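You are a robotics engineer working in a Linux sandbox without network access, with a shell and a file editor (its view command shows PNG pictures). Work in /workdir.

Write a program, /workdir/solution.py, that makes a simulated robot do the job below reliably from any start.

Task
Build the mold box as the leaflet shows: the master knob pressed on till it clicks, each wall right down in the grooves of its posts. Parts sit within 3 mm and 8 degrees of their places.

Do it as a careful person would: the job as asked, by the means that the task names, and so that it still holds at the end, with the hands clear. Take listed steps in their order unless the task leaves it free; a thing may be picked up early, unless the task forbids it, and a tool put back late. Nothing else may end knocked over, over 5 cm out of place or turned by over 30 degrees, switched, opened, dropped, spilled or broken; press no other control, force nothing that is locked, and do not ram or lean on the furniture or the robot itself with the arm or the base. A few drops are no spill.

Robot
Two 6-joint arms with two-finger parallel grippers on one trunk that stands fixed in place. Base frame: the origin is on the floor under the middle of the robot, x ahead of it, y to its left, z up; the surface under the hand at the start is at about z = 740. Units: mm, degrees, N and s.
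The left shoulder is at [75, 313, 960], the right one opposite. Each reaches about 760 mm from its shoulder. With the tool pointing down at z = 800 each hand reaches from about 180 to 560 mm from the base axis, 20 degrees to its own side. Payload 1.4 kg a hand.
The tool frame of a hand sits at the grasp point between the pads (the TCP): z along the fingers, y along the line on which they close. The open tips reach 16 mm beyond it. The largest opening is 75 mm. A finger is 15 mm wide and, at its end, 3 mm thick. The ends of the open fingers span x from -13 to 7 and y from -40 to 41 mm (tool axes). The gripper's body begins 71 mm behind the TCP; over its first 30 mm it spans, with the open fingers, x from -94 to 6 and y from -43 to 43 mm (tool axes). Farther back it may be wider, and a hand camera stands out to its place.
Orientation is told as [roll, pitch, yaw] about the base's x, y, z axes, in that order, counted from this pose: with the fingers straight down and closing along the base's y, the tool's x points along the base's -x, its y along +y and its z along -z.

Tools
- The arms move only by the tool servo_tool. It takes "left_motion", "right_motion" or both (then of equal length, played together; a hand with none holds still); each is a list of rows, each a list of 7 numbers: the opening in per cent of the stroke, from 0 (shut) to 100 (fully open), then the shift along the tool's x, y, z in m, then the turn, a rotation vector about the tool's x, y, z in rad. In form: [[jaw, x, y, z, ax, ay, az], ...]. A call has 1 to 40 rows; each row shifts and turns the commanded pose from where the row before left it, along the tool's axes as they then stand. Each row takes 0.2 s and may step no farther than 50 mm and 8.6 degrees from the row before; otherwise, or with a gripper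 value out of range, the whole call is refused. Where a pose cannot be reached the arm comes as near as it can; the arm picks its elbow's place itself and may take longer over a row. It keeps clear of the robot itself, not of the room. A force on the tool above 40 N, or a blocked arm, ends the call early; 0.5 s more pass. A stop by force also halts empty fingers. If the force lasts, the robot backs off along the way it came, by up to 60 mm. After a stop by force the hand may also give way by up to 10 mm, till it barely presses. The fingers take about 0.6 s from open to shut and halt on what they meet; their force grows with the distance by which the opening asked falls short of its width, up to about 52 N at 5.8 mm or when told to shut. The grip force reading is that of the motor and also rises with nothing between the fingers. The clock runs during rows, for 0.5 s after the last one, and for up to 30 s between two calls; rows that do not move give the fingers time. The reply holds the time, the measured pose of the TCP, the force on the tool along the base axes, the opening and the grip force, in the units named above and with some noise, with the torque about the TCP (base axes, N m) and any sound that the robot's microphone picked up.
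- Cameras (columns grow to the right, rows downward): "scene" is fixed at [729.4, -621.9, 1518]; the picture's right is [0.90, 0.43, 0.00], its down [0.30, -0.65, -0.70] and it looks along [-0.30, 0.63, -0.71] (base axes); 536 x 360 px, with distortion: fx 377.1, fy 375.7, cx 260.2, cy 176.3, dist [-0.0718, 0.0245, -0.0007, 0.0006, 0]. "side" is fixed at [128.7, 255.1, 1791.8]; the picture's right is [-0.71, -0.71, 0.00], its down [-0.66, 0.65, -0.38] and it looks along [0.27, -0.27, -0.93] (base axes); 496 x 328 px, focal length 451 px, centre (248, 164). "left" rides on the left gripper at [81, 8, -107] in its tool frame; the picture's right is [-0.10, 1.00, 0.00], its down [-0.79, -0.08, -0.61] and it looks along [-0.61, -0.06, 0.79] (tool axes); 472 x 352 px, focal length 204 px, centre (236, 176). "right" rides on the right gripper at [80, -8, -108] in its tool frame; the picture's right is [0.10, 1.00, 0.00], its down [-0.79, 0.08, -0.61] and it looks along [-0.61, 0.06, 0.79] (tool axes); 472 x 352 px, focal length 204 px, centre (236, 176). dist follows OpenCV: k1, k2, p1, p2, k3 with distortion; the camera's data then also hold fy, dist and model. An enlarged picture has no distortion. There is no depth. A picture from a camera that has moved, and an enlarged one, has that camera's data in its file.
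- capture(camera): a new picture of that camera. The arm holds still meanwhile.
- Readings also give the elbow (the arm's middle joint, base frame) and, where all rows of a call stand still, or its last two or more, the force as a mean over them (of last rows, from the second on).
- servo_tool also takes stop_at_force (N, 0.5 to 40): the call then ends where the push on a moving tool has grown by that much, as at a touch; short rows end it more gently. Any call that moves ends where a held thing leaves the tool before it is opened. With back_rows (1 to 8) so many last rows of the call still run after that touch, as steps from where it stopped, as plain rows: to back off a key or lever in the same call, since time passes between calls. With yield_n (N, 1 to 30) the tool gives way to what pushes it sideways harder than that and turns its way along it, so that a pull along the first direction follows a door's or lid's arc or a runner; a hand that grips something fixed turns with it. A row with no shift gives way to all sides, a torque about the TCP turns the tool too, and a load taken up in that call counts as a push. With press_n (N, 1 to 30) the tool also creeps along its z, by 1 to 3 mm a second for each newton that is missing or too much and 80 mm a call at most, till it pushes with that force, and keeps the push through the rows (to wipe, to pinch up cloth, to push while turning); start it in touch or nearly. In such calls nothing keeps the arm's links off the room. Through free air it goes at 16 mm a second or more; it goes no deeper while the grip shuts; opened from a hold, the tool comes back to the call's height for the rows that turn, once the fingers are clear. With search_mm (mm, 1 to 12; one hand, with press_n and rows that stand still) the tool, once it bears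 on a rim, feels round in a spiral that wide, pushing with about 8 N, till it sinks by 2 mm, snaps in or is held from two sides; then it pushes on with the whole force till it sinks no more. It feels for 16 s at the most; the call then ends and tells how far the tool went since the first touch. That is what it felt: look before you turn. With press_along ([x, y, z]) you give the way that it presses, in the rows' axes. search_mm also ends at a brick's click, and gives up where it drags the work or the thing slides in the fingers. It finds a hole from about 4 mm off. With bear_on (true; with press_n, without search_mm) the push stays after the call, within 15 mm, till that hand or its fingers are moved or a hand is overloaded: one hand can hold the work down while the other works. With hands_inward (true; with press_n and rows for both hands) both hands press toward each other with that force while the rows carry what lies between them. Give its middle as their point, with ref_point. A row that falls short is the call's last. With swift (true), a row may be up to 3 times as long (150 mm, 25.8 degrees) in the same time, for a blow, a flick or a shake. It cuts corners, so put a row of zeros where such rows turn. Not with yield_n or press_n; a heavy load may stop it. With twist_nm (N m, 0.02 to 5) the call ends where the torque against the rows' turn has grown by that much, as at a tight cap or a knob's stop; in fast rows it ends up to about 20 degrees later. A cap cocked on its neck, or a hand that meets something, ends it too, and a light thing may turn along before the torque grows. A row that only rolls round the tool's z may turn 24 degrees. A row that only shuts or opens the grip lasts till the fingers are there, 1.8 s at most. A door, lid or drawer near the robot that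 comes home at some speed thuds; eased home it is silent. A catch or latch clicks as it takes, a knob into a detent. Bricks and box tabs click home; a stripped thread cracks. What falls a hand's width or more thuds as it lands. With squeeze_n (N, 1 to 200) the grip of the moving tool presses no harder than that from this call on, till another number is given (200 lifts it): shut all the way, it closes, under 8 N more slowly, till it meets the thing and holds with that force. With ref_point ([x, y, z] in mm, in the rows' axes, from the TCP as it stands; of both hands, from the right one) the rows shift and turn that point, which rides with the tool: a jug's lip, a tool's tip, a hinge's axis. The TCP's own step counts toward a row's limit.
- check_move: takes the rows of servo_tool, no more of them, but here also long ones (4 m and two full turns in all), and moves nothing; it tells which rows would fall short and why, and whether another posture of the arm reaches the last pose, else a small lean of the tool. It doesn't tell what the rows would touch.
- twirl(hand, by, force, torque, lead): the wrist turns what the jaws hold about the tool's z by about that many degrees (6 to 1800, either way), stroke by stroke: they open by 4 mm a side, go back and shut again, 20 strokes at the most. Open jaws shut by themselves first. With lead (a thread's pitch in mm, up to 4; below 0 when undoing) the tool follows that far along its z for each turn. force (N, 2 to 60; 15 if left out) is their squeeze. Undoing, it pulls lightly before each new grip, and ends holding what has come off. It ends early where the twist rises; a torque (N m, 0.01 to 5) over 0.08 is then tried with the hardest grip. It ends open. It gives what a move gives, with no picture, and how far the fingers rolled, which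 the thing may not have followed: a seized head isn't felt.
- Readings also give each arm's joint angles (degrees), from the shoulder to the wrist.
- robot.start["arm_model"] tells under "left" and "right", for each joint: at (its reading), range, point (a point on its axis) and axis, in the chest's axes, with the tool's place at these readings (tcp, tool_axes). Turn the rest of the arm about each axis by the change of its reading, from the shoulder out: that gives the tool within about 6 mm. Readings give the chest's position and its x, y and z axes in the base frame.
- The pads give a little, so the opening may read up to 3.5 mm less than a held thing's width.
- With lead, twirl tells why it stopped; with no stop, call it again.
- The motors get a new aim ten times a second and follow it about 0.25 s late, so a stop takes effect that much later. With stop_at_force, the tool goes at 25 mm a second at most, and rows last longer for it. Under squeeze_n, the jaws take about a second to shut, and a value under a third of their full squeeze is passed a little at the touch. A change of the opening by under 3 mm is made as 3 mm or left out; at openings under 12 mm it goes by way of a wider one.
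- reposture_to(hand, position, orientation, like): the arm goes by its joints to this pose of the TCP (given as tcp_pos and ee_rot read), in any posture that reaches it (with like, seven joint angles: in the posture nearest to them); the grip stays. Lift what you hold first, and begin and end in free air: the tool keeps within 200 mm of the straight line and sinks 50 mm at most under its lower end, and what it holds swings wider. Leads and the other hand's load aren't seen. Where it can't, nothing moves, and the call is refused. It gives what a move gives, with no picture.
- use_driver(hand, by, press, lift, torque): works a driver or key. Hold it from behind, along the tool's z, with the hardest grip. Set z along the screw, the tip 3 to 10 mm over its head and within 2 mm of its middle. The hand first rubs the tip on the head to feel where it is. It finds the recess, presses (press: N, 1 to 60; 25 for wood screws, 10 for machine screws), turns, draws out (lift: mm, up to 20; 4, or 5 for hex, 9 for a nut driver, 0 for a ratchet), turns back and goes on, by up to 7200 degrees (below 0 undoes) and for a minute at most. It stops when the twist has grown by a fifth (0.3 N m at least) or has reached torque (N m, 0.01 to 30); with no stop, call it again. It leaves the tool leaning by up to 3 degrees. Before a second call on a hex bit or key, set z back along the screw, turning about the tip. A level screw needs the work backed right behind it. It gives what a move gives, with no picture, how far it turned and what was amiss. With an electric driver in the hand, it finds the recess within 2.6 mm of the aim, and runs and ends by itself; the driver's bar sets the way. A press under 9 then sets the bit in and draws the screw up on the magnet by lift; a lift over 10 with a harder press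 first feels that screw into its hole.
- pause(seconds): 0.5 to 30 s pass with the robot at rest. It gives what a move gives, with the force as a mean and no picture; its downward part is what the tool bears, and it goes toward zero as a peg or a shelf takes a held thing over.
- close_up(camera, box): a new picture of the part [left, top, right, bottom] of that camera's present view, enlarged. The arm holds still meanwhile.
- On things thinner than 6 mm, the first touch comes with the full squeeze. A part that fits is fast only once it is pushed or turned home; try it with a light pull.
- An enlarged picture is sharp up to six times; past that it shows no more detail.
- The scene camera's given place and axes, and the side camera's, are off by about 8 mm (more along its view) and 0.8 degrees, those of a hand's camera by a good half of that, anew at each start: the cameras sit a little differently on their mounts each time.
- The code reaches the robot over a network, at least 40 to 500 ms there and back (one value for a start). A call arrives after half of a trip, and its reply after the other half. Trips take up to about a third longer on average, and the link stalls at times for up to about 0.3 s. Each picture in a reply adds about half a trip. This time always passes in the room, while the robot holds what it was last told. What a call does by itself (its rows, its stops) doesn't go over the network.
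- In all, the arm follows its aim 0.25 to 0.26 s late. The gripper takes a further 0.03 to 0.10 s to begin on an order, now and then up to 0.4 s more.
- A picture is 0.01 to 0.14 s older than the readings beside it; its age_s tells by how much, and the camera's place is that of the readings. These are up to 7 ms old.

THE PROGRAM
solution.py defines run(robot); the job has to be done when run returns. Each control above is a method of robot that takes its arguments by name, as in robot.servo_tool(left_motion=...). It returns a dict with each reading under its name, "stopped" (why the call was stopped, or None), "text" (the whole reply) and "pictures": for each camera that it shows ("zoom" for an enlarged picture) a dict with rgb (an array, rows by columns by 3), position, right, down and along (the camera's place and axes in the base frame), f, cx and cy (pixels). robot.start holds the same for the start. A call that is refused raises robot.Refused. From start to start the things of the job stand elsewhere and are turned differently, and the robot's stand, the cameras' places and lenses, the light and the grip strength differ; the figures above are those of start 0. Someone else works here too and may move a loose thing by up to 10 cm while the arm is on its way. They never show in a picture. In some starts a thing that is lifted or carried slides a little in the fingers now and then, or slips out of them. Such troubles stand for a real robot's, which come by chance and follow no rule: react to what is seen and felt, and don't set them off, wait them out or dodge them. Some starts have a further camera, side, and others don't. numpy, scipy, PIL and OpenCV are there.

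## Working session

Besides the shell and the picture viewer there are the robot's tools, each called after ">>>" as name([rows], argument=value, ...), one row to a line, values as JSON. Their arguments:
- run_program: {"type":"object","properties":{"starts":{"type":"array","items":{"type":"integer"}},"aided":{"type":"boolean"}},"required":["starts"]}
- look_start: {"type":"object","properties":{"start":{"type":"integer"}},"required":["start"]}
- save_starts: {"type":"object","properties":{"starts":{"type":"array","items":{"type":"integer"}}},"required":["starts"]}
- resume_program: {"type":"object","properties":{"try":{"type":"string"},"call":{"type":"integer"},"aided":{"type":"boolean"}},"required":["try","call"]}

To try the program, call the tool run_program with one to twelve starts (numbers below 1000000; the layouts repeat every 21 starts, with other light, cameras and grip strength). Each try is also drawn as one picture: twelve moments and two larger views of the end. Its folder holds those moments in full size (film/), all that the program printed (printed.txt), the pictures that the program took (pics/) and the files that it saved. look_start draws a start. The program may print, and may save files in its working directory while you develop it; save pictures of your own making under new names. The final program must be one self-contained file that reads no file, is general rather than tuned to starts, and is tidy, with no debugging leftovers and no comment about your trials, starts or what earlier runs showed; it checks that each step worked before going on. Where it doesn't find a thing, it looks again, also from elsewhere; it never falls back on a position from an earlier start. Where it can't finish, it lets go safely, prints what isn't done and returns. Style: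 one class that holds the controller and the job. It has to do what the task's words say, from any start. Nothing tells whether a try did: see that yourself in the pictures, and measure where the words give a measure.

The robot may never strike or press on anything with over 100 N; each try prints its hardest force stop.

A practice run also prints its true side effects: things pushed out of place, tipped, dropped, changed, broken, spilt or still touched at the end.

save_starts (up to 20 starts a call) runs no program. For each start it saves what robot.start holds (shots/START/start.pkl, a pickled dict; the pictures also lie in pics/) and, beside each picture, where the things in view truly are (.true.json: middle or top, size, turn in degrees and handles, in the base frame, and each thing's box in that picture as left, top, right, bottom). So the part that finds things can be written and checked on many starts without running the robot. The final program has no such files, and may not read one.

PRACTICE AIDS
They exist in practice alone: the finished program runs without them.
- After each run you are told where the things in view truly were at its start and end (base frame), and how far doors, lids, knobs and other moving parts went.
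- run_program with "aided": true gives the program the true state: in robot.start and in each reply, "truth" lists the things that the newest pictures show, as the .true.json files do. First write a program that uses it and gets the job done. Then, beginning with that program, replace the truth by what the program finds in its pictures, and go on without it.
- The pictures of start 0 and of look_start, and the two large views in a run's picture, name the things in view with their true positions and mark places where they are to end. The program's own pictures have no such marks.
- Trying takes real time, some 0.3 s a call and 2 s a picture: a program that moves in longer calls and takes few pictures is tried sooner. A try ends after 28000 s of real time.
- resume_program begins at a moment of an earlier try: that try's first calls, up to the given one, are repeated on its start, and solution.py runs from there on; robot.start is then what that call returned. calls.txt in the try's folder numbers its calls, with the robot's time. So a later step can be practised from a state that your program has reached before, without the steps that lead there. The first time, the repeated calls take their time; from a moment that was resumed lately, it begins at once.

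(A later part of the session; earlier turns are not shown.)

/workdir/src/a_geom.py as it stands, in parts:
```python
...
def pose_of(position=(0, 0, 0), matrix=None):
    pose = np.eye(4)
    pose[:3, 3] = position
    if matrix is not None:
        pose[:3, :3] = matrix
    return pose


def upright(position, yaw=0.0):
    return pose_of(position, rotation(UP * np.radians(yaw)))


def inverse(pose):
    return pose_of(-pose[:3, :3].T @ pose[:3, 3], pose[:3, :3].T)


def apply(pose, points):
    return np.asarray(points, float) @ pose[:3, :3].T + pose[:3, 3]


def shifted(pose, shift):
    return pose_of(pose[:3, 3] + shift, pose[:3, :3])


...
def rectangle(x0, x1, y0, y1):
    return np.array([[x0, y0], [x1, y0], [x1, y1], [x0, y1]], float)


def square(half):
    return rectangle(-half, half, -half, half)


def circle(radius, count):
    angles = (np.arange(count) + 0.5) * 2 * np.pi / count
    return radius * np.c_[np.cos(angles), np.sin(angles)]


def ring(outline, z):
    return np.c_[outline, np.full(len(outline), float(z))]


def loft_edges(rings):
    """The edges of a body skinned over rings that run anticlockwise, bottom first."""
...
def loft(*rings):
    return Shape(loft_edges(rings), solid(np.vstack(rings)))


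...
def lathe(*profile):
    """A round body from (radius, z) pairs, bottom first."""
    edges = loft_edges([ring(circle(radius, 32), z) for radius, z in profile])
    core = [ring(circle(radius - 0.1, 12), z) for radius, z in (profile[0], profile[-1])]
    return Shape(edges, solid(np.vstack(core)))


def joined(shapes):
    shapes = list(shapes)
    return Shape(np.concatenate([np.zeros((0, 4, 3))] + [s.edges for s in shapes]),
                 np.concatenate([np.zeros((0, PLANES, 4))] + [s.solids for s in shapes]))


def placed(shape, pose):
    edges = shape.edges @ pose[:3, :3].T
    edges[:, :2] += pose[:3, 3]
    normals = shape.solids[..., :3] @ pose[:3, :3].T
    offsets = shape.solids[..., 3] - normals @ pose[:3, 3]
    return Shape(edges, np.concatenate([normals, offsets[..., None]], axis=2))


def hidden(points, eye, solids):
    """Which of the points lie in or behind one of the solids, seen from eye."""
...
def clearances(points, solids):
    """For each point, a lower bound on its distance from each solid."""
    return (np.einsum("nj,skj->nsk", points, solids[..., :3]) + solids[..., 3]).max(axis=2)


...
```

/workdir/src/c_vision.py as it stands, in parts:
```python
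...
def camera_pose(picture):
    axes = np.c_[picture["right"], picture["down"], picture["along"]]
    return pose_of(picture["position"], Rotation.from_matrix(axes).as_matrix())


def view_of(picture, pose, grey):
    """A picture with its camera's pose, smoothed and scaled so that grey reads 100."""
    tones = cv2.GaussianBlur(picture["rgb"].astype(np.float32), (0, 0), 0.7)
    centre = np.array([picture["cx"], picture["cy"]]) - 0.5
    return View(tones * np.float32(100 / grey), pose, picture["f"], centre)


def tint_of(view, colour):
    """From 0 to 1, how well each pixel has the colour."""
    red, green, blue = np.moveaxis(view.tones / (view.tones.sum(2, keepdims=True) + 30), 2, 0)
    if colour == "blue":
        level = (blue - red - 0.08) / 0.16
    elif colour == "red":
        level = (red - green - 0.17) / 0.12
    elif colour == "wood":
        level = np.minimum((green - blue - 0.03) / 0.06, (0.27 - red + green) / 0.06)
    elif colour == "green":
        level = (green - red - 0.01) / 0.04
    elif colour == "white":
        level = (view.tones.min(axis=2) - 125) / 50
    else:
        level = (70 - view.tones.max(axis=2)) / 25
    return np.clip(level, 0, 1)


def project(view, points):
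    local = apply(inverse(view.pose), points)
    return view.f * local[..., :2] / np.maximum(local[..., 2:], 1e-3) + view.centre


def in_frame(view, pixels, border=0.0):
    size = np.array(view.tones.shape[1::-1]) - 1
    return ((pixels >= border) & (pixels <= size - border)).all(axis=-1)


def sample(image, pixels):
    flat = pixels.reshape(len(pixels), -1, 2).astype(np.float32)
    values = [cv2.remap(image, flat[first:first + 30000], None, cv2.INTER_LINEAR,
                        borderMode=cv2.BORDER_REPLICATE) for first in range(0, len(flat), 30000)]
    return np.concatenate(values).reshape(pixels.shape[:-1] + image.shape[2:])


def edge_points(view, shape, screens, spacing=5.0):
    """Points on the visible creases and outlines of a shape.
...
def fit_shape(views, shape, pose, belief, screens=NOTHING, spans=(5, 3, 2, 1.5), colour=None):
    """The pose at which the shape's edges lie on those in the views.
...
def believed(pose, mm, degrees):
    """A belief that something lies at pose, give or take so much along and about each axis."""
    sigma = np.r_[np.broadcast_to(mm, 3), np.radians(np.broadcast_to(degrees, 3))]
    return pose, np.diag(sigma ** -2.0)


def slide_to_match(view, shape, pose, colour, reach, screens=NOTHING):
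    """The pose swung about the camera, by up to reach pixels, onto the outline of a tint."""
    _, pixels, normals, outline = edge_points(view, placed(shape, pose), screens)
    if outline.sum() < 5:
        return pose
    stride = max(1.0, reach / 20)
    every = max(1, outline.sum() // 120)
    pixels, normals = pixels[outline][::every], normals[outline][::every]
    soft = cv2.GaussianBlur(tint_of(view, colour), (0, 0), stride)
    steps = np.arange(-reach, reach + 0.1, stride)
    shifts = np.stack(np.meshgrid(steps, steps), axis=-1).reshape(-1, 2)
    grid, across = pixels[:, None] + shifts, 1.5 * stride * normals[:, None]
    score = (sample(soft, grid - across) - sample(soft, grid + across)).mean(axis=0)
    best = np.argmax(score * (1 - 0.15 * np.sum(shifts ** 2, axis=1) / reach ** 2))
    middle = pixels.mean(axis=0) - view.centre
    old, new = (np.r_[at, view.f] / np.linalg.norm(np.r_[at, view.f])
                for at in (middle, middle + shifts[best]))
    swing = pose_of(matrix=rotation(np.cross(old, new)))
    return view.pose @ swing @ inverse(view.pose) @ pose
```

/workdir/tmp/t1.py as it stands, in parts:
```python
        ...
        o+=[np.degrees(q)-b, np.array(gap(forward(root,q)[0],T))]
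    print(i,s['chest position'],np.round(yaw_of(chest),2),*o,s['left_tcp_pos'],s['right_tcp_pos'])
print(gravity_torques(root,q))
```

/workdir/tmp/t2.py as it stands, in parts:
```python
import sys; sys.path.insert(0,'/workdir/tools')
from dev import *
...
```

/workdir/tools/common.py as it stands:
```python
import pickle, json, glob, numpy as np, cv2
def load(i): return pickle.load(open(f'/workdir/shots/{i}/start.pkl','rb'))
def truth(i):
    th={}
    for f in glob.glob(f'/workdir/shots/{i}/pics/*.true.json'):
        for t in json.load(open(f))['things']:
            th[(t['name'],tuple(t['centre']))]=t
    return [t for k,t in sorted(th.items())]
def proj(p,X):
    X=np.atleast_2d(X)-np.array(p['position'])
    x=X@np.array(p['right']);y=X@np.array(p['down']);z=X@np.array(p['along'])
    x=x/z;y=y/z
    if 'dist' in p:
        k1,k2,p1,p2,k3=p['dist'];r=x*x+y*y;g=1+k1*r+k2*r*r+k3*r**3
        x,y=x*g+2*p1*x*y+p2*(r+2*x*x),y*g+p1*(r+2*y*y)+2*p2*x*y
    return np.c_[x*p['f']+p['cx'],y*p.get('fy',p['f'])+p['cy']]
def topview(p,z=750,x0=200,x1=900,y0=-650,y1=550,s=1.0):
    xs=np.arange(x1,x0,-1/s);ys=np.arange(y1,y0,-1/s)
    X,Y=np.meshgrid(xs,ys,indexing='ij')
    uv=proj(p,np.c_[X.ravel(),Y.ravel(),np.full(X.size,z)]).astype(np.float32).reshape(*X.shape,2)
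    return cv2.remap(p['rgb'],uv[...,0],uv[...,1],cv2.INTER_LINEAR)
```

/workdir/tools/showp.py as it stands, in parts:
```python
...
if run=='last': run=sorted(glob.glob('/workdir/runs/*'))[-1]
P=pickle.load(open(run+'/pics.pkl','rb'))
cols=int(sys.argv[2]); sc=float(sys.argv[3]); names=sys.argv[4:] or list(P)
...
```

View /workdir/tmp/a.png

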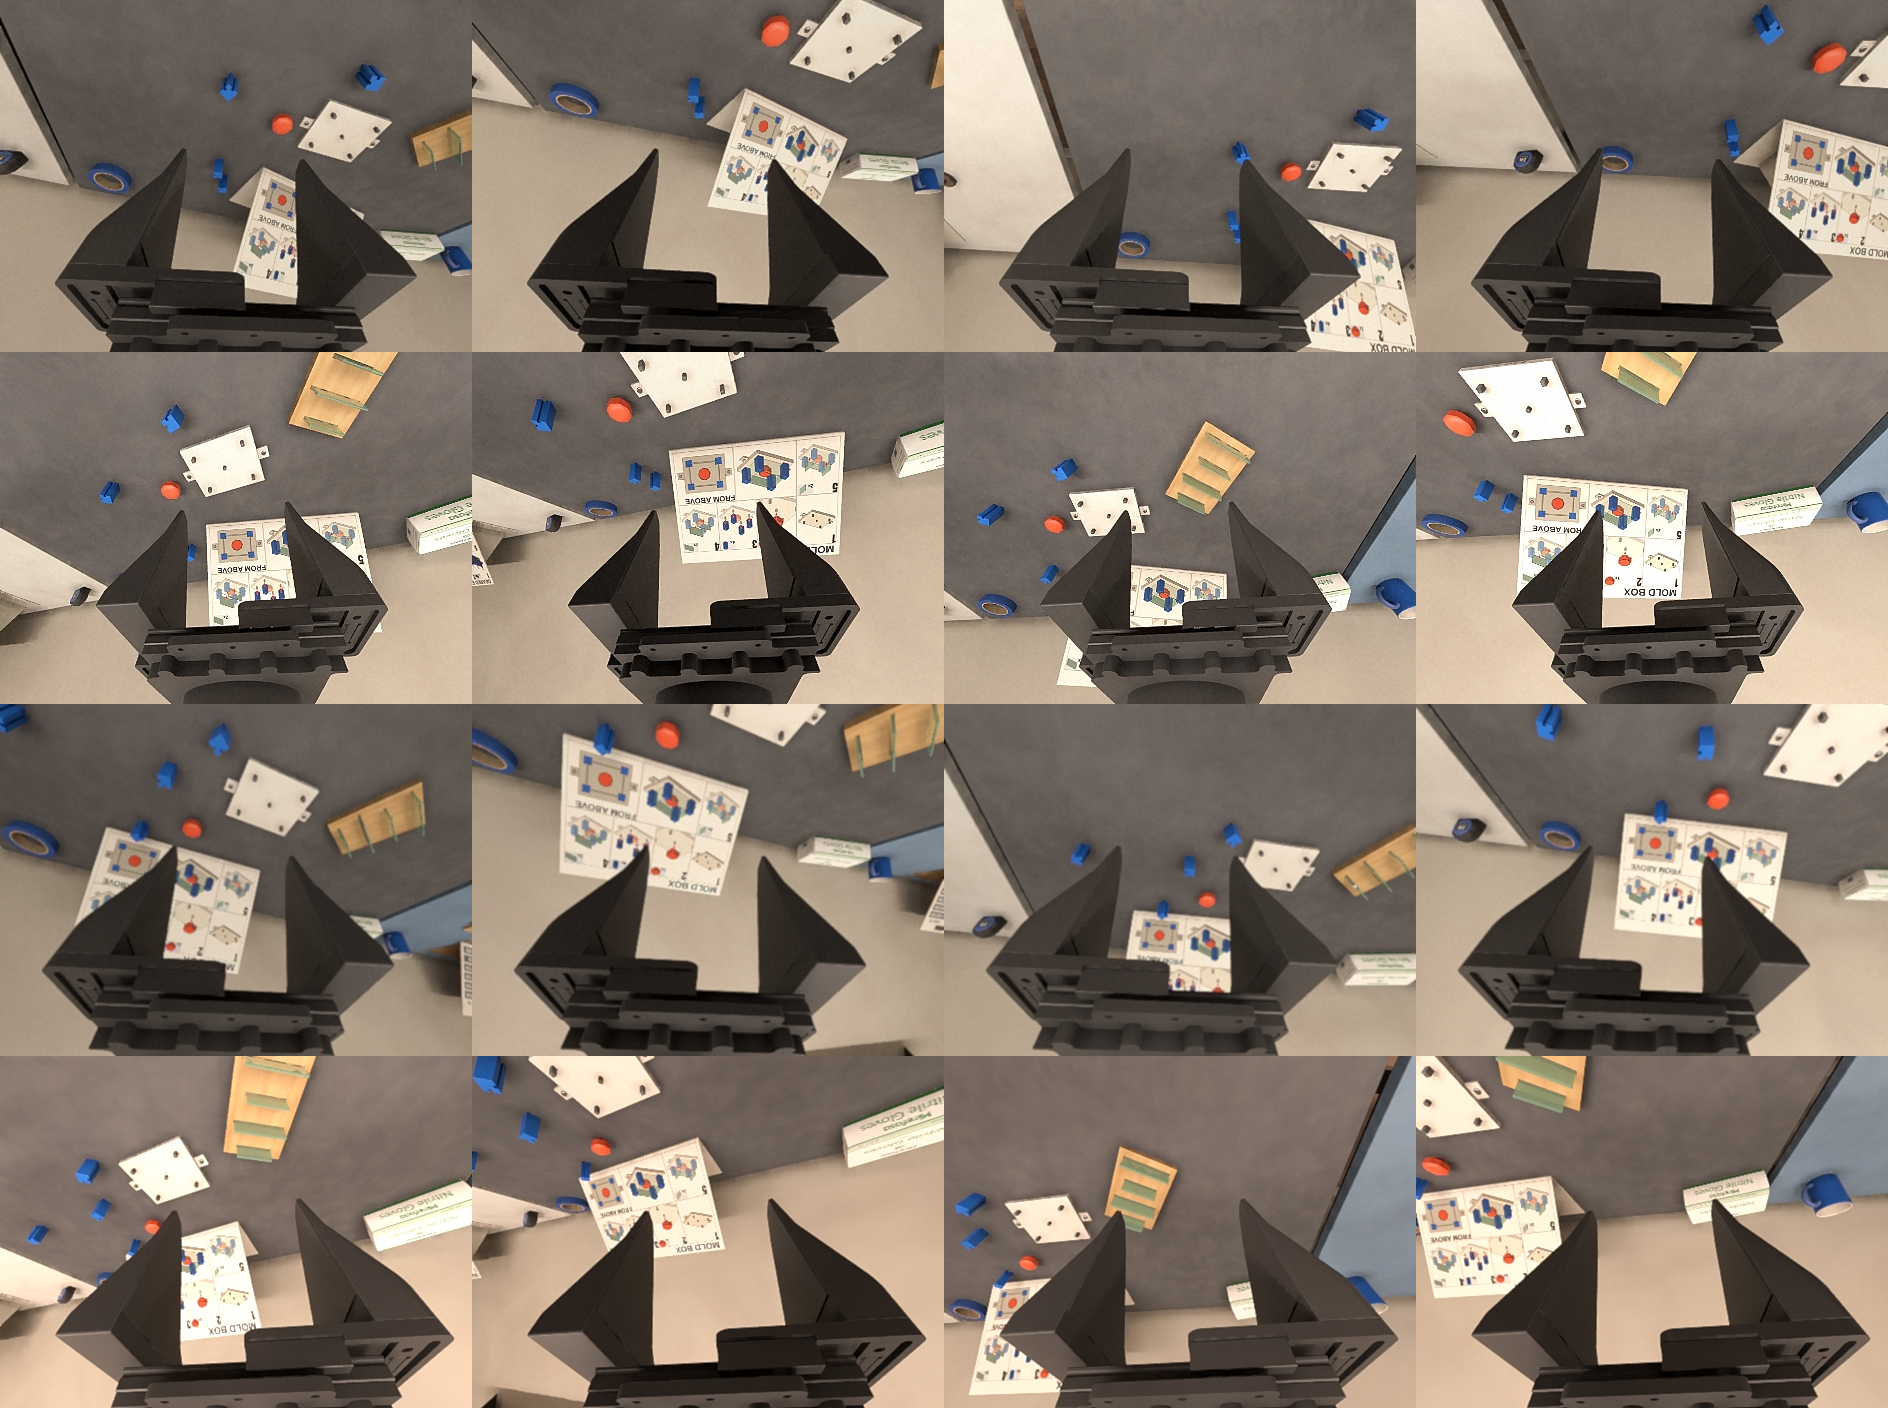

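```bash
cd /workdir && cat > src/d_models.py <<'EOF'

# ---------------------------------------------------------------------------
# The things of the job and the hand. A thing's origin is the middle of its
# foot; the plate's is the middle of its top.
# ---------------------------------------------------------------------------

TABLE = 740.0
PLATE_HEIGHT = 10.5
PEG_X, PEG_Y, PEG_HEIGHT, PIN_HEIGHT = 40.0, 52.0, 16.5, 10.5
POST_HEIGHT = 50.0
SLOT_FLOOR, HOLDER_HEIGHT = 4.0, 16.0

Kind = namedtuple("Kind", "name shape colour low high")


def kind_of(name, shape, colour, length, width, bottom, top):
    return Kind(name, shape, colour, np.array([-length / 2, -width / 2, bottom]),
                np.array([length / 2, width / 2, top]))


def plate_shape():
    peg = loft(ring(square(3.5), 0), ring(square(3.5), PEG_HEIGHT - 1.8),
               ring(square(2.3), PEG_HEIGHT))
    pin = lathe((3.7, 0), (3.7, PIN_HEIGHT - 1.5), (2.6, PIN_HEIGHT))
    tabs = [box(-12, 12, y, y + 22, -PLATE_HEIGHT, 3.8 - PLATE_HEIGHT) for y in (74, -96)]
    pegs = [placed(peg, pose_of((x, y, 0))) for x in (PEG_X, -PEG_X) for y in (PEG_Y, -PEG_Y)]
    return joined([box(-62, 62, -74, 74, -PLATE_HEIGHT, 0), pin] + tabs + pegs)


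def post_shape(half=11.0, groove=2.5, back=6.5):
    """A post has grooves in its +x and +y faces."""
    outline = np.array([[-half, -half], [half, -half], [half, -groove], [back, -groove],
                        [back, groove], [half, groove], [half, half], [groove, half],
                        [groove, back], [-groove, back], [-groove, half], [-half, half]])
    pieces = [(-half, back, -half, back), (-half, half, -half, -groove),
              (-half, -groove, -half, half), (groove, half, groove, half)]
    return Shape(loft_edges([ring(outline, 0), ring(outline, POST_HEIGHT)]),
                 joined(box(*piece, 0, POST_HEIGHT) for piece in pieces).solids)


def knob_shape():
    return joined([lathe((12, 0), (12, 12)), lathe((20.5, 12), (20.5, 26)),
                   lathe((19, 26), (15, 27.8), (9, 29.2), (2, 30))])


def leaflet_shape(half=210.0, depth=96.5, ridge=38.0, top=265.0):
    return loft(ring(rectangle(-depth, depth, -half, half), 0),
                ring(rectangle(ridge, ridge + 1, -half, half), top))


PLATE = kind_of("plate", plate_shape(), "white", 124, 148, -PLATE_HEIGHT, 0)
LEAFLET = kind_of("leaflet", leaflet_shape(), "white", 193, 420, 0, 265)
HOLDER = kind_of("holder", box(-56, 56, -82, 82, 0, HOLDER_HEIGHT), "wood", 112, 164, 0, 16)
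KNOB = kind_of("knob", knob_shape(), "red", 41, 41, 0, 30)
POST = kind_of("post", post_shape(), "blue", 22, 22, 0, POST_HEIGHT)
LONG_WALL = kind_of("long wall", box(-45, 45, -2, 2, 0, 50), "green", 90, 4, 0, 50)
SHORT_WALL = kind_of("short wall", box(-33, 33, -2, 2, 0, 50), "green", 66, 4, 0, 50)
SLOTS = ((-66, LONG_WALL), (-22, SHORT_WALL), (22, LONG_WALL), (66, SHORT_WALL))

FULL_OPENING = 75.0
FINGER_RINGS = ((-68, -94, 4.0, 27.0), (-45, -60.8, 3.07, 19.6), (-6.7, -24.2, 0.08, 4.75),
                (16, -6.6, 0.0, 1.87))


def finger_rings(opening, side):
    """A finger's cross-sections from its root to its tip, in the tool's frame."""
    return [ring(rectangle(back, 7, *sorted(side * (opening / 2 + np.array([inner, outer])))), z)
            for z, back, inner, outer in FINGER_RINGS]


def hand_shape(opening):
    """The gripper; only the fingers' ends are known well enough to have edges."""
    fingers = [finger_rings(opening, side) for side in (1, -1)]
    ends = joined(loft(*rings[at:at + 2]) for rings in fingers for at in (1, 2))
    rest = joined([loft(*rings[:2]) for rings in fingers] + [box(-94, 9, -50, 50, -170, -62)])
    return Shape(ends.edges[ends.edges[:, :2, 2].max(axis=1) > -40],
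                 np.concatenate([ends.solids, rest.solids]))
EOF
cat >> src/c_vision.py <<'EOF'


def probes_of(kind):
    """Points well inside a thing, and points just off its edges."""
    middle, half = (kind.low + kind.high) / 2, (kind.high - kind.low) / 2
    grid = np.array(list(product((-1, -0.5, 0, 0.5, 1), repeat=3)))
    core = middle + 0.6 * half * grid[(grid != 0).sum(axis=1) == (np.abs(grid) == 1).sum(axis=1)]
    core = core[clearances(core, kind.shape.solids).min(axis=1) < 0]
    rim = grid[(np.abs(grid) == 1).sum(axis=1) >= 2]
    return core, middle + rim * (half + 8 + 0.05 * half.max())


def sweep(view, kind, places, rests, screens, least):
    """Where a thing may be, with scores, best first: on one of the places, in one of the rests."""
    tint = tint_of(view, kind.colour)
    core, rim = probes_of(kind)
    found = []
    for rest in rests:
        middles = places + apply(rest, core).mean(axis=0)
        pixels = project(view, middles)
        likely = in_frame(view, pixels) & (sample(cv2.blur(tint, (5, 5)), pixels)[:] > 0.25)
        likely[likely] = ~hidden(middles[likely], view.pose[:3, 3], screens.solids)
        if likely.any():
            inner, outer = (project(view, places[likely, None] + apply(rest, points))
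                            for points in (core, rim))
            score = ((sample(tint, inner) * in_frame(view, inner)).mean(axis=1)
                     - sample(tint, outer).mean(axis=1))
            found += [(score[at], shifted(rest, places[likely][at]))
                      for at in np.flatnonzero(score > least)]
    peaks, apart = [], 0.8 * np.sort(kind.high - kind.low)[1]
    for score, pose in sorted(found, key=lambda pair: -pair[0]):
        if all(np.linalg.norm(pose[:2, 3] - other[:2, 3]) > apart for _, other in peaks):
            peaks.append((score, pose))
    return peaks


def table_grid(step, near=250, far=900, half_width=640):
    x, y = np.meshgrid(np.arange(near, far, step), np.arange(-half_width, half_width, step))
    return np.c_[x.ravel(), y.ravel(), np.full(x.size, TABLE)]
EOF
cat > tools/dev.py <<'EOF'
import sys,glob,pickle,json,os,time
sys.path.insert(0,'/workdir/tools')
for _n in sorted(glob.glob('/workdir/src/[a-d]_*.py')): exec(compile(open(_n).read(),_n,'exec'),globals())
np.set_printoptions(precision=2,suppress=True,linewidth=200)
def rgb_of(view): return np.clip(view.tones*0.95,0,255).astype(np.uint8)
def overlay(view,shape,screens=NOTHING,s=2,col=(0,255,0),im=None):
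    if im is None: im=cv2.resize(rgb_of(view),None,fx=s,fy=s,interpolation=cv2.INTER_CUBIC)
    _,px,_,_=edge_points(view,shape,screens,spacing=3)
    for u in px: cv2.circle(im,tuple(int(round(v)) for v in (u+0.5)*s-0.5),1 if s>1.5 else 0,col,-1)
    return im
def sheet(ims,cols,out='/workdir/tmp/a.png',labels=None):
    H=max(i.shape[0] for i in ims);W=max(i.shape[1] for i in ims); o=[]
    for k,i in enumerate(ims):
        c=np.zeros((H,W,3),np.uint8); c[:i.shape[0],:i.shape[1]]=i
        if labels: cv2.putText(c,str(labels[k]),(4,16),0,0.5,(255,255,0),1)
        o.append(c)
    while len(o)%cols: o.append(o[0]*0)
    cv2.imwrite(out,np.vstack([np.hstack(o[k:k+cols]) for k in range(0,len(o),cols)])[...,::-1])
def pics(run): return pickle.load(open(glob.glob(f'/workdir/runs/{run}')[0]+'/pics.pkl','rb'))
def V(p,grey=100): return view_of(p,camera_pose(p),np.ones(3)*grey)
def readpose(r,h): return pose_of(r[h+'_tcp_pos'],Rotation.from_euler('xyz',r[h+'_ee_rot'],degrees=True).as_matrix()@TOOL_DOWN)
EOF
cat > tmp/t3.py <<'EOF'
import sys; sys.path.insert(0,'/workdir/tools')
from dev import *
import common
ims=[];lab=[]
for st in (0,1,3,5,7,11,13,16,17,18,19,20):
    P=pics(f'009_start{st}'); s=P['start']
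    for h in('right','left'):
        t0=time.time()
        mount=inverse(readpose(s,h))@camera_pose(s['pictures'][h])
        p=P[h+'0']; grey=np.median(p['rgb'][:130,60:-60].reshape(-1,3),axis=0)
        v=view_of(P[h+'_f'],mount,grey); S=hand_shape(75)
        pose=pose_of(slide_to_match(v,S,np.eye(4),'dark',35)[:3,3])
        f=fit_shape([v],S,pose,believed(np.eye(4),4,0.3),spans=(14,10,8,5,3,2,1.5))
        m2=inverse(f.pose)@mount
        tool=camera_pose(p)@inverse(mount)
        v=view_of(p,tool@m2,grey); scr=placed(S,tool)
        pk=sweep(v,PLATE,table_grid(8),[upright((0,0,PLATE_HEIGHT),y) for y in range(-90,90,8)],scr,0.3)
        g=fit_shape([v],PLATE.shape,pk[0][1],believed(pk[0][1],30,6),scr,spans=(8,6,4,3,2),colour='white')
        g2=fit_shape([v],PLATE.shape,g.pose,believed(pk[0][1],30,6),scr,spans=(3,2,2,1.5))
        print(st,h,grey,'finger',round(f.support,2),f.count,f.pose[:3,3],'plate',[round(float(k[0]),2) for k in pk],round(g.support,2),round(g2.support,2),g2.pose[:3,3],round(time.time()-t0,1))
        ims.append(overlay(v,placed(PLATE.shape,g2.pose),scr,s=1)[:220]); lab.append((st,h))
sheet(ims,4,labels=lab)
EOF
python3 tmp/t3.py
```

```text
0 right [95. 88. 83.] finger 0.54 289 [ 6.05 -4.23 -4.87] plate [0.89, 0.7, 0.64, 0.56, 0.51, 0.38, 0.37, 0.33] 0.29 0.39 [539.38  77.47 728.29] 0.5
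0 left [88. 79. 72.] finger 0.64 276 [4.1  0.84 3.08] plate [0.9, 0.72, 0.71, 0.53, 0.53, 0.48, 0.4, 0.4, 0.39, 0.33] 0.42 0.46 [544.1   57.36 735.01] 0.6
1 right [107. 102.  96.] finger 0.58 283 [-2.38  6.97 -3.61] plate [0.9, 0.79, 0.72, 0.6, 0.59, 0.54, 0.51, 0.41, 0.36, 0.33] 0.61 0.76 [525.72  37.52 745.13] 0.8
1 left [142. 129. 119.] finger 0.53 278 [-2.63 -1.76 -0.59] plate [0.9, 0.76, 0.73, 0.68, 0.57, 0.44, 0.42, 0.39, 0.39, 0.33] 0.43 0.53 [542.84  56.8  736.71] 0.8
3 right [107. 104. 106.] finger 0.58 299 [ 1.03 -0.36 -7.72] plate [0.92, 0.81, 0.69, 0.68, 0.68, 0.56, 0.56, 0.36] 0.65 0.9 [502.99 -54.26 739.58] 1.0
3 left [97. 93. 93.] finger 0.39 266 [ 2.63 -5.38  3.39] plate [0.88, 0.77, 0.75, 0.58, 0.57, 0.49, 0.48, 0.38] 0.42 0.53 [531.59 -46.75 738.04] 0.7
5 right [115. 102.  92.] finger 0.53 290 [ 0.8  -6.69 -5.6 ] plate [0.88, 0.74, 0.72, 0.57, 0.46, 0.45, 0.45, 0.33] 0.4 0.66 [524.91  11.5  743.98] 0.6
5 left [129. 121. 113.] finger 0.56 266 [-5.97  0.21  4.3 ] plate [0.91, 0.65, 0.63, 0.6, 0.47, 0.37, 0.33, 0.32] 0.34 0.37 [502.42   5.71 749.23] 0.6
7 right [92. 81. 74.] finger 0.62 275 [ 0.71 -1.6   0.82] plate [0.89, 0.7, 0.5, 0.49, 0.44, 0.3] 0.44 0.39 [531.36 105.92 748.76] 0.5
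7 left [109. 104.  98.] finger 0.61 301 [ 0.64  2.99 -7.57] plate [0.9, 0.78, 0.77, 0.64, 0.52, 0.41, 0.4, 0.36] 0.68 0.88 [516.73  78.84 756.44] 0.7
11 right [95. 88. 82.] finger 0.54 290 [ 6.07 -2.99 -5.77] plate [0.91, 0.7, 0.69, 0.64, 0.64, 0.58, 0.53] 0.44 0.46 [526.42 -49.96 729.69] 0.7
11 left [140. 123. 113.] finger 0.22 280 [ 3.03 -4.05  0.42] plate [0.89, 0.67, 0.59, 0.55, 0.51, 0.45, 0.42] 0.45 0.45 [532.09 -45.26 737.4 ] 0.5
13 right [104.  94.  87.] finger 0.56 295 [ 0.52 -0.03 -6.04] plate [0.91, 0.73, 0.69, 0.58, 0.54, 0.53, 0.52, 0.49, 0.32] 0.67 0.85 [ 521.87 -107.15  751.75] 0.8
13 left [112. 102.  96.] finger 0.55 288 [ 3.06 -4.53 -4.34] plate [0.91, 0.76, 0.66, 0.66, 0.61, 0.56, 0.55, 0.52, 0.33] 0.32 0.41 [504.89 -94.94 751.06] 0.9
16 right [85. 78. 72.] finger 0.6 274 [-3.11 -1.04  2.13] plate [0.96, 0.79, 0.7, 0.65, 0.62, 0.61, 0.6, 0.47, 0.42, 0.32] 0.53 0.61 [497.09  61.22 739.57] 1.2
16 left [97. 91. 83.] finger 0.51 300 [ 0.52 -5.52 -9.64] plate [0.9, 0.69, 0.64, 0.63, 0.54, 0.54, 0.53, 0.47, 0.43, 0.37, 0.32, 0.31] 0.67 0.87 [519.49  98.85 750.25] 0.9
17 right [136. 124. 113.] finger 0.59 262 [-2.47 -4.23  5.  ] plate [0.91, 0.68, 0.55, 0.53, 0.43, 0.41, 0.35, 0.35, 0.31] 0.44 0.57 [540.09   1.97 735.21] 0.5
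17 left [127. 120. 113.] finger 0.59 268 [-6.83 -0.13  2.95] plate [0.95, 0.74, 0.61, 0.6, 0.56, 0.54, 0.53, 0.48, 0.45, 0.43, 0.39, 0.34, 0.34, 0.32] 0.61 0.83 [496.35  23.66 729.59] 1.2
18 right [103.  93.  86.] finger 0.59 280 [ 3.33 -0.59 -0.8 ] plate [0.9, 0.73, 0.62, 0.53, 0.38, 0.36, 0.33, 0.32] 0.39 0.56 [579.01  62.34 735.97] 0.5
18 left [126. 112. 101.] finger 0.59 282 [ 2.42 -2.21 -1.15] plate [0.87, 0.78, 0.68, 0.61, 0.39, 0.39] 0.62 0.84 [582.52  42.49 759.27] 0.6
19 right [99. 92. 86.] finger 0.56 300 [  3.99   3.56 -10.39] plate [0.83, 0.64, 0.53, 0.49, 0.42, 0.32] 0.42 0.43 [538.8  142.41 743.44] 0.5
19 left [123. 113. 106.] finger 0.57 269 [-2.67 -2.02  4.48] plate [0.86, 0.76, 0.72, 0.57, 0.39, 0.36] 0.24 0.3 [548.03  62.89 744.39] 0.6
20 right [128. 118. 108.] finger 0.59 295 [ 1.77  3.25 -6.2 ] plate [0.92, 0.71, 0.61, 0.61, 0.45, 0.35] 0.6 0.8 [527.03  44.84 745.78] 0.6
20 left [128. 121. 111.] finger 0.53 278 [ 6.25 -0.38 -0.85] plate [0.9, 0.7, 0.69, 0.66, 0.6, 0.48, 0.45, 0.44, 0.36] 0.43 0.52 [523.68  51.19 733.82] 0.8
```

View /workdir/tmp/a.png

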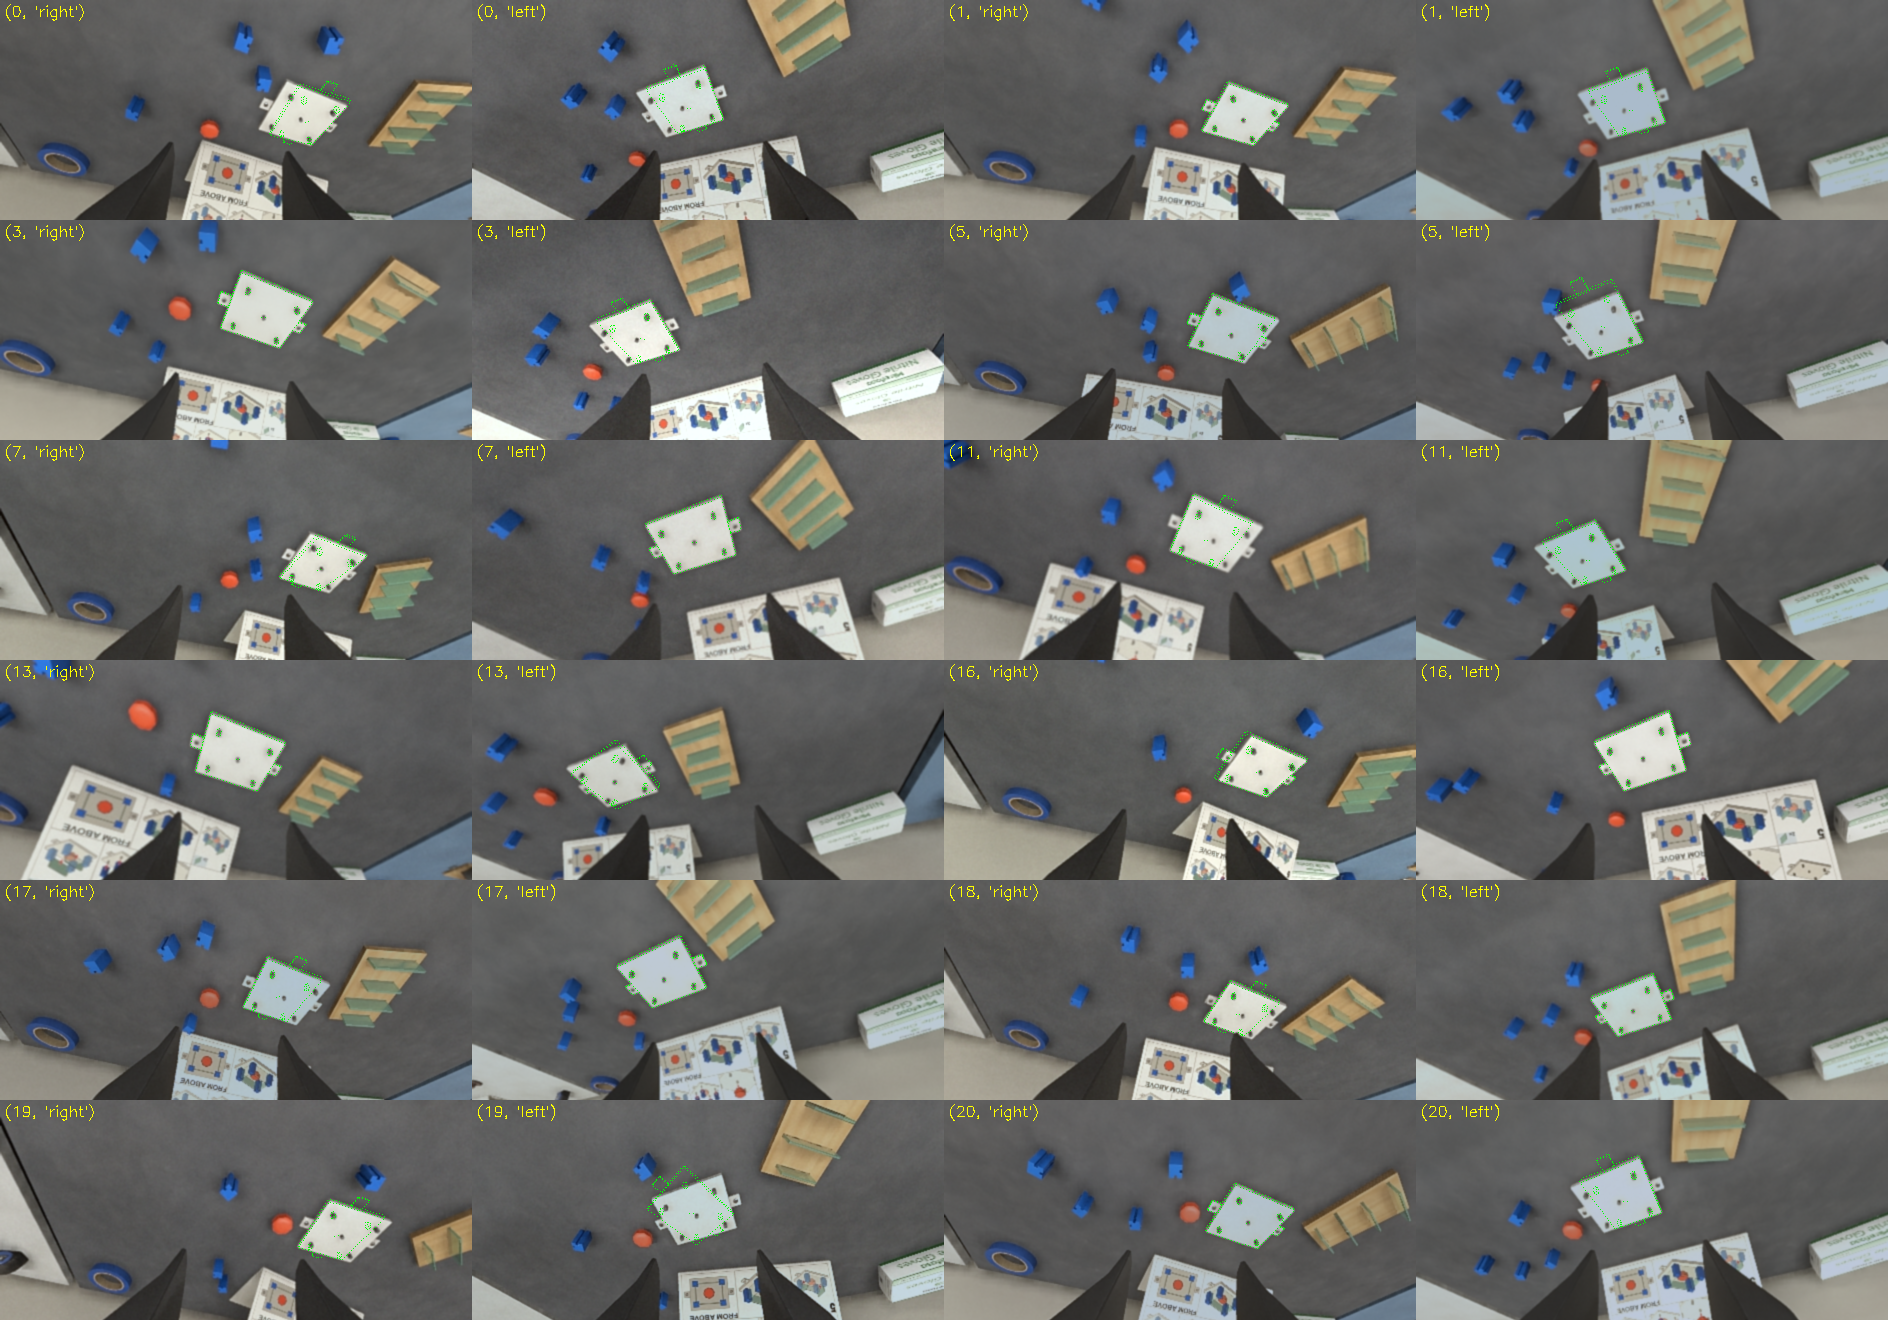

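```bash
cd /workdir && python3 - <<'EOF'
s=open('src/c_vision.py').read()
s=s.replace("level = (70 - view.tones.max(axis=2)) / 25","level = (110 - view.tones.mean(axis=2)) / 90")
s=s.replace('''def probes_of(kind):''','''def merit_of(fit):
    return (fit.support - 0.5) * fit.count


def best_fit(view, kind, guesses, mm, degrees, screens, reach):
    """The best fit of a thing from any of the guesses, each up to reach pixels off."""
    rough = []
    for guess in guesses:
        belief = believed(guess, mm, degrees)
        pose = shifted(guess, slide_to_match(view, kind.shape, guess, kind.colour, reach, screens))
        rough.append((fit_shape([view], kind.shape, pose, belief, screens, (12, 8, 5, 3),
                                kind.colour), belief))
    least = max(fit.support for fit, _ in rough) - 0.2
    return max((fit_shape([view], kind.shape, fit.pose, belief, screens, (4, 3, 2, 1.5))
                for fit, belief in rough if fit.support >= least), key=merit_of)


def probes_of(kind):''')
old=s[s.index('def slide_to_match'):s.index('def merit_of')]
new='''def slide_to_match(view, shape, pose, colour, reach, screens=NOTHING):
    """The shift across the view, of up to reach pixels, that lays a shape's outline on a tint's."""
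    points, pixels, normals, outline = edge_points(view, placed(shape, pose), screens)
    if outline.sum() < 5:
        return np.zeros(3)
    stride = max(1.0, reach / 15)
    every = max(1, outline.sum() // 80)
    pixels, normals = pixels[outline][::every], normals[outline][::every]
    soft = cv2.GaussianBlur(tint_of(view, colour), (0, 0), stride)
    steps = np.arange(-reach, reach + 0.1, stride)
    shifts = np.stack(np.meshgrid(steps, steps), axis=-1).reshape(-1, 2)
    grid, across = pixels[:, None] + shifts, 1.5 * stride * normals[:, None]
    score = (sample(soft, grid - across) - sample(soft, grid + across)).mean(axis=0)
    best = np.argmax(score * (1 - 0.15 * np.sum(shifts ** 2, axis=1) / reach ** 2))
    depth = (points.mean(axis=0) - view.pose[:3, 3]) @ view.pose[:3, 2]
    return view.pose[:3, :2] @ shifts[best] * depth / view.f


'''
s=s.replace(old,new)
open('src/c_vision.py','w').write(s)
EOF
cat > tmp/t3.py <<'EOF'
import sys; sys.path.insert(0,'/workdir/tools')
from dev import *
import common
ims=[];lab=[];im2=[]
for st in (0,1,3,5,7,11,13,16,17,18,19,20):
    P=pics(f'009_start{st}'); s=P['start']
    for h in('right','left'):
        t0=time.time()
        mount=inverse(readpose(s,h))@camera_pose(s['pictures'][h])
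        p=P[h+'0']; grey=np.median(p['rgb'][:130,60:-60].reshape(-1,3),axis=0)
        v=view_of(P[h+'_f'],mount,grey); S=hand_shape(75)
        pose=pose_of(slide_to_match(v,S,np.eye(4),'dark',35))
        f=fit_shape([v],S,pose,believed(np.eye(4),4,0.3),spans=(14,10,8,5,3,2,1.5),colour='dark')
        im2.append(overlay(v,placed(S,f.pose),s=1))
        m2=inverse(f.pose)@mount
        tool=camera_pose(p)@inverse(mount)
        v=view_of(p,tool@m2,grey); scr=placed(S,tool)
        pk=sweep(v,PLATE,table_grid(8),[upright((0,0,PLATE_HEIGHT),y) for y in range(-90,90,15)],scr,0.3)
        g2=best_fit(v,PLATE,[upright(pk[0][1][:3,3],y) for y in range(-90,90,15)],30,6,scr,10)
        print(st,h,'finger',round(f.support,2),f.count,f.pose[:3,3],'plate',[round(float(k[0]),2) for k in pk[:2]],round(g2.support,2),g2.pose[:3,3],round(time.time()-t0,1))
        ims.append(overlay(v,placed(PLATE.shape,g2.pose),scr,s=1)[:220]); lab.append((st,h))
sheet(im2[8:16],4,labels=lab[8:])
EOF
python3 tmp/t3.py
```

```text
0 right finger 0.65 189 [ 6.44 -3.95 -5.5 ] plate [0.89, 0.66] 0.77 [525.78  48.71 750.49] 0.7
0 left finger 0.64 181 [4.61 0.62 2.18] plate [0.9, 0.69] 0.88 [528.17  47.39 751.41] 0.8
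1 right finger 0.49 188 [-2.12  6.89 -4.21] plate [0.92, 0.78] 0.78 [526.59  35.45 743.77] 0.8
1 left finger 0.61 186 [-2.42 -1.81 -1.42] plate [0.88, 0.71] 0.82 [527.95  48.07 753.89] 0.8
3 right finger 0.73 197 [ 1.36 -0.44 -8.89] plate [0.93, 0.81] 0.91 [504.18 -55.32 738.77] 0.9
3 left finger 0.71 199 [  8.81  -0.52 -11.59] plate [0.91, 0.76] 0.79 [524.08 -51.75 748.62] 0.8
5 right finger 0.71 192 [ 1.12 -6.71 -6.38] plate [0.88, 0.71] 0.83 [519.68  10.79 754.18] 0.7
5 left finger 0.65 180 [-5.68  0.1   3.71] plate [0.89, 0.61] 0.81 [513.46  -6.44 748.67] 0.7
7 right finger 0.71 185 [ 0.91 -1.6  -0.07] plate [0.88, 0.7] 0.77 [523.19 103.92 753.64] 0.7
7 left finger 0.7 198 [ 0.82  3.23 -8.44] plate [0.89, 0.77] 0.87 [516.67  78.29 755.63] 0.8
11 right finger 0.72 191 [ 6.29 -3.13 -6.76] plate [0.9, 0.68] 0.83 [511.44 -40.99 750.04] 0.8
11 left finger 0.27 185 [ 2.98 -4.25  0.12] plate [0.89, 0.68] 0.76 [515.98 -43.36 761.77] 0.7
13 right finger 0.69 195 [ 0.68 -0.07 -6.69] plate [0.93, 0.71] 0.85 [ 521.81 -106.2   751.23] 0.8
13 left finger 0.63 190 [ 3.25 -4.49 -4.9 ] plate [0.91, 0.74] 0.74 [507.39 -99.34 744.53] 0.8
16 right finger 0.72 183 [-2.8  -0.96  0.66] plate [0.94, 0.8] 0.78 [503.06  76.51 724.94] 1.1
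16 left finger 0.67 199 [  0.78  -5.43 -10.48] plate [0.91, 0.6] 0.87 [519.83  97.95 749.63] 0.9
17 right finger 0.74 175 [-2.19 -4.23  4.51] plate [0.9, 0.66] 0.81 [526.66   6.57 754.96] 0.7
17 left finger 0.69 184 [-6.28 -0.22  1.98] plate [0.93, 0.76] 0.82 [496.68  22.47 729.09] 1.0
18 right finger 0.69 186 [ 3.51 -0.62 -1.32] plate [0.91, 0.74] 0.82 [565.97  63.11 753.84] 0.6
18 left finger 0.69 188 [ 2.55 -1.96 -1.99] plate [0.87, 0.8] 0.84 [583.    42.1  758.06] 0.7
19 right finger 0.73 199 [  4.24   3.61 -11.17] plate [0.81, 0.63] 0.74 [517.74 127.55 773.4 ] 0.7
19 left finger 0.66 180 [-2.52 -1.88  4.28] plate [0.86, 0.76] 0.89 [544.26  78.81 766.76] 0.7
20 right finger 0.62 196 [ 1.89  3.14 -6.97] plate [0.93, 0.68] 0.81 [527.09  44.85 745.69] 0.7
20 left finger 0.69 185 [ 6.45 -0.13 -1.59] plate [0.9, 0.69] 0.88 [513.38  42.48 749.54] 0.8
```

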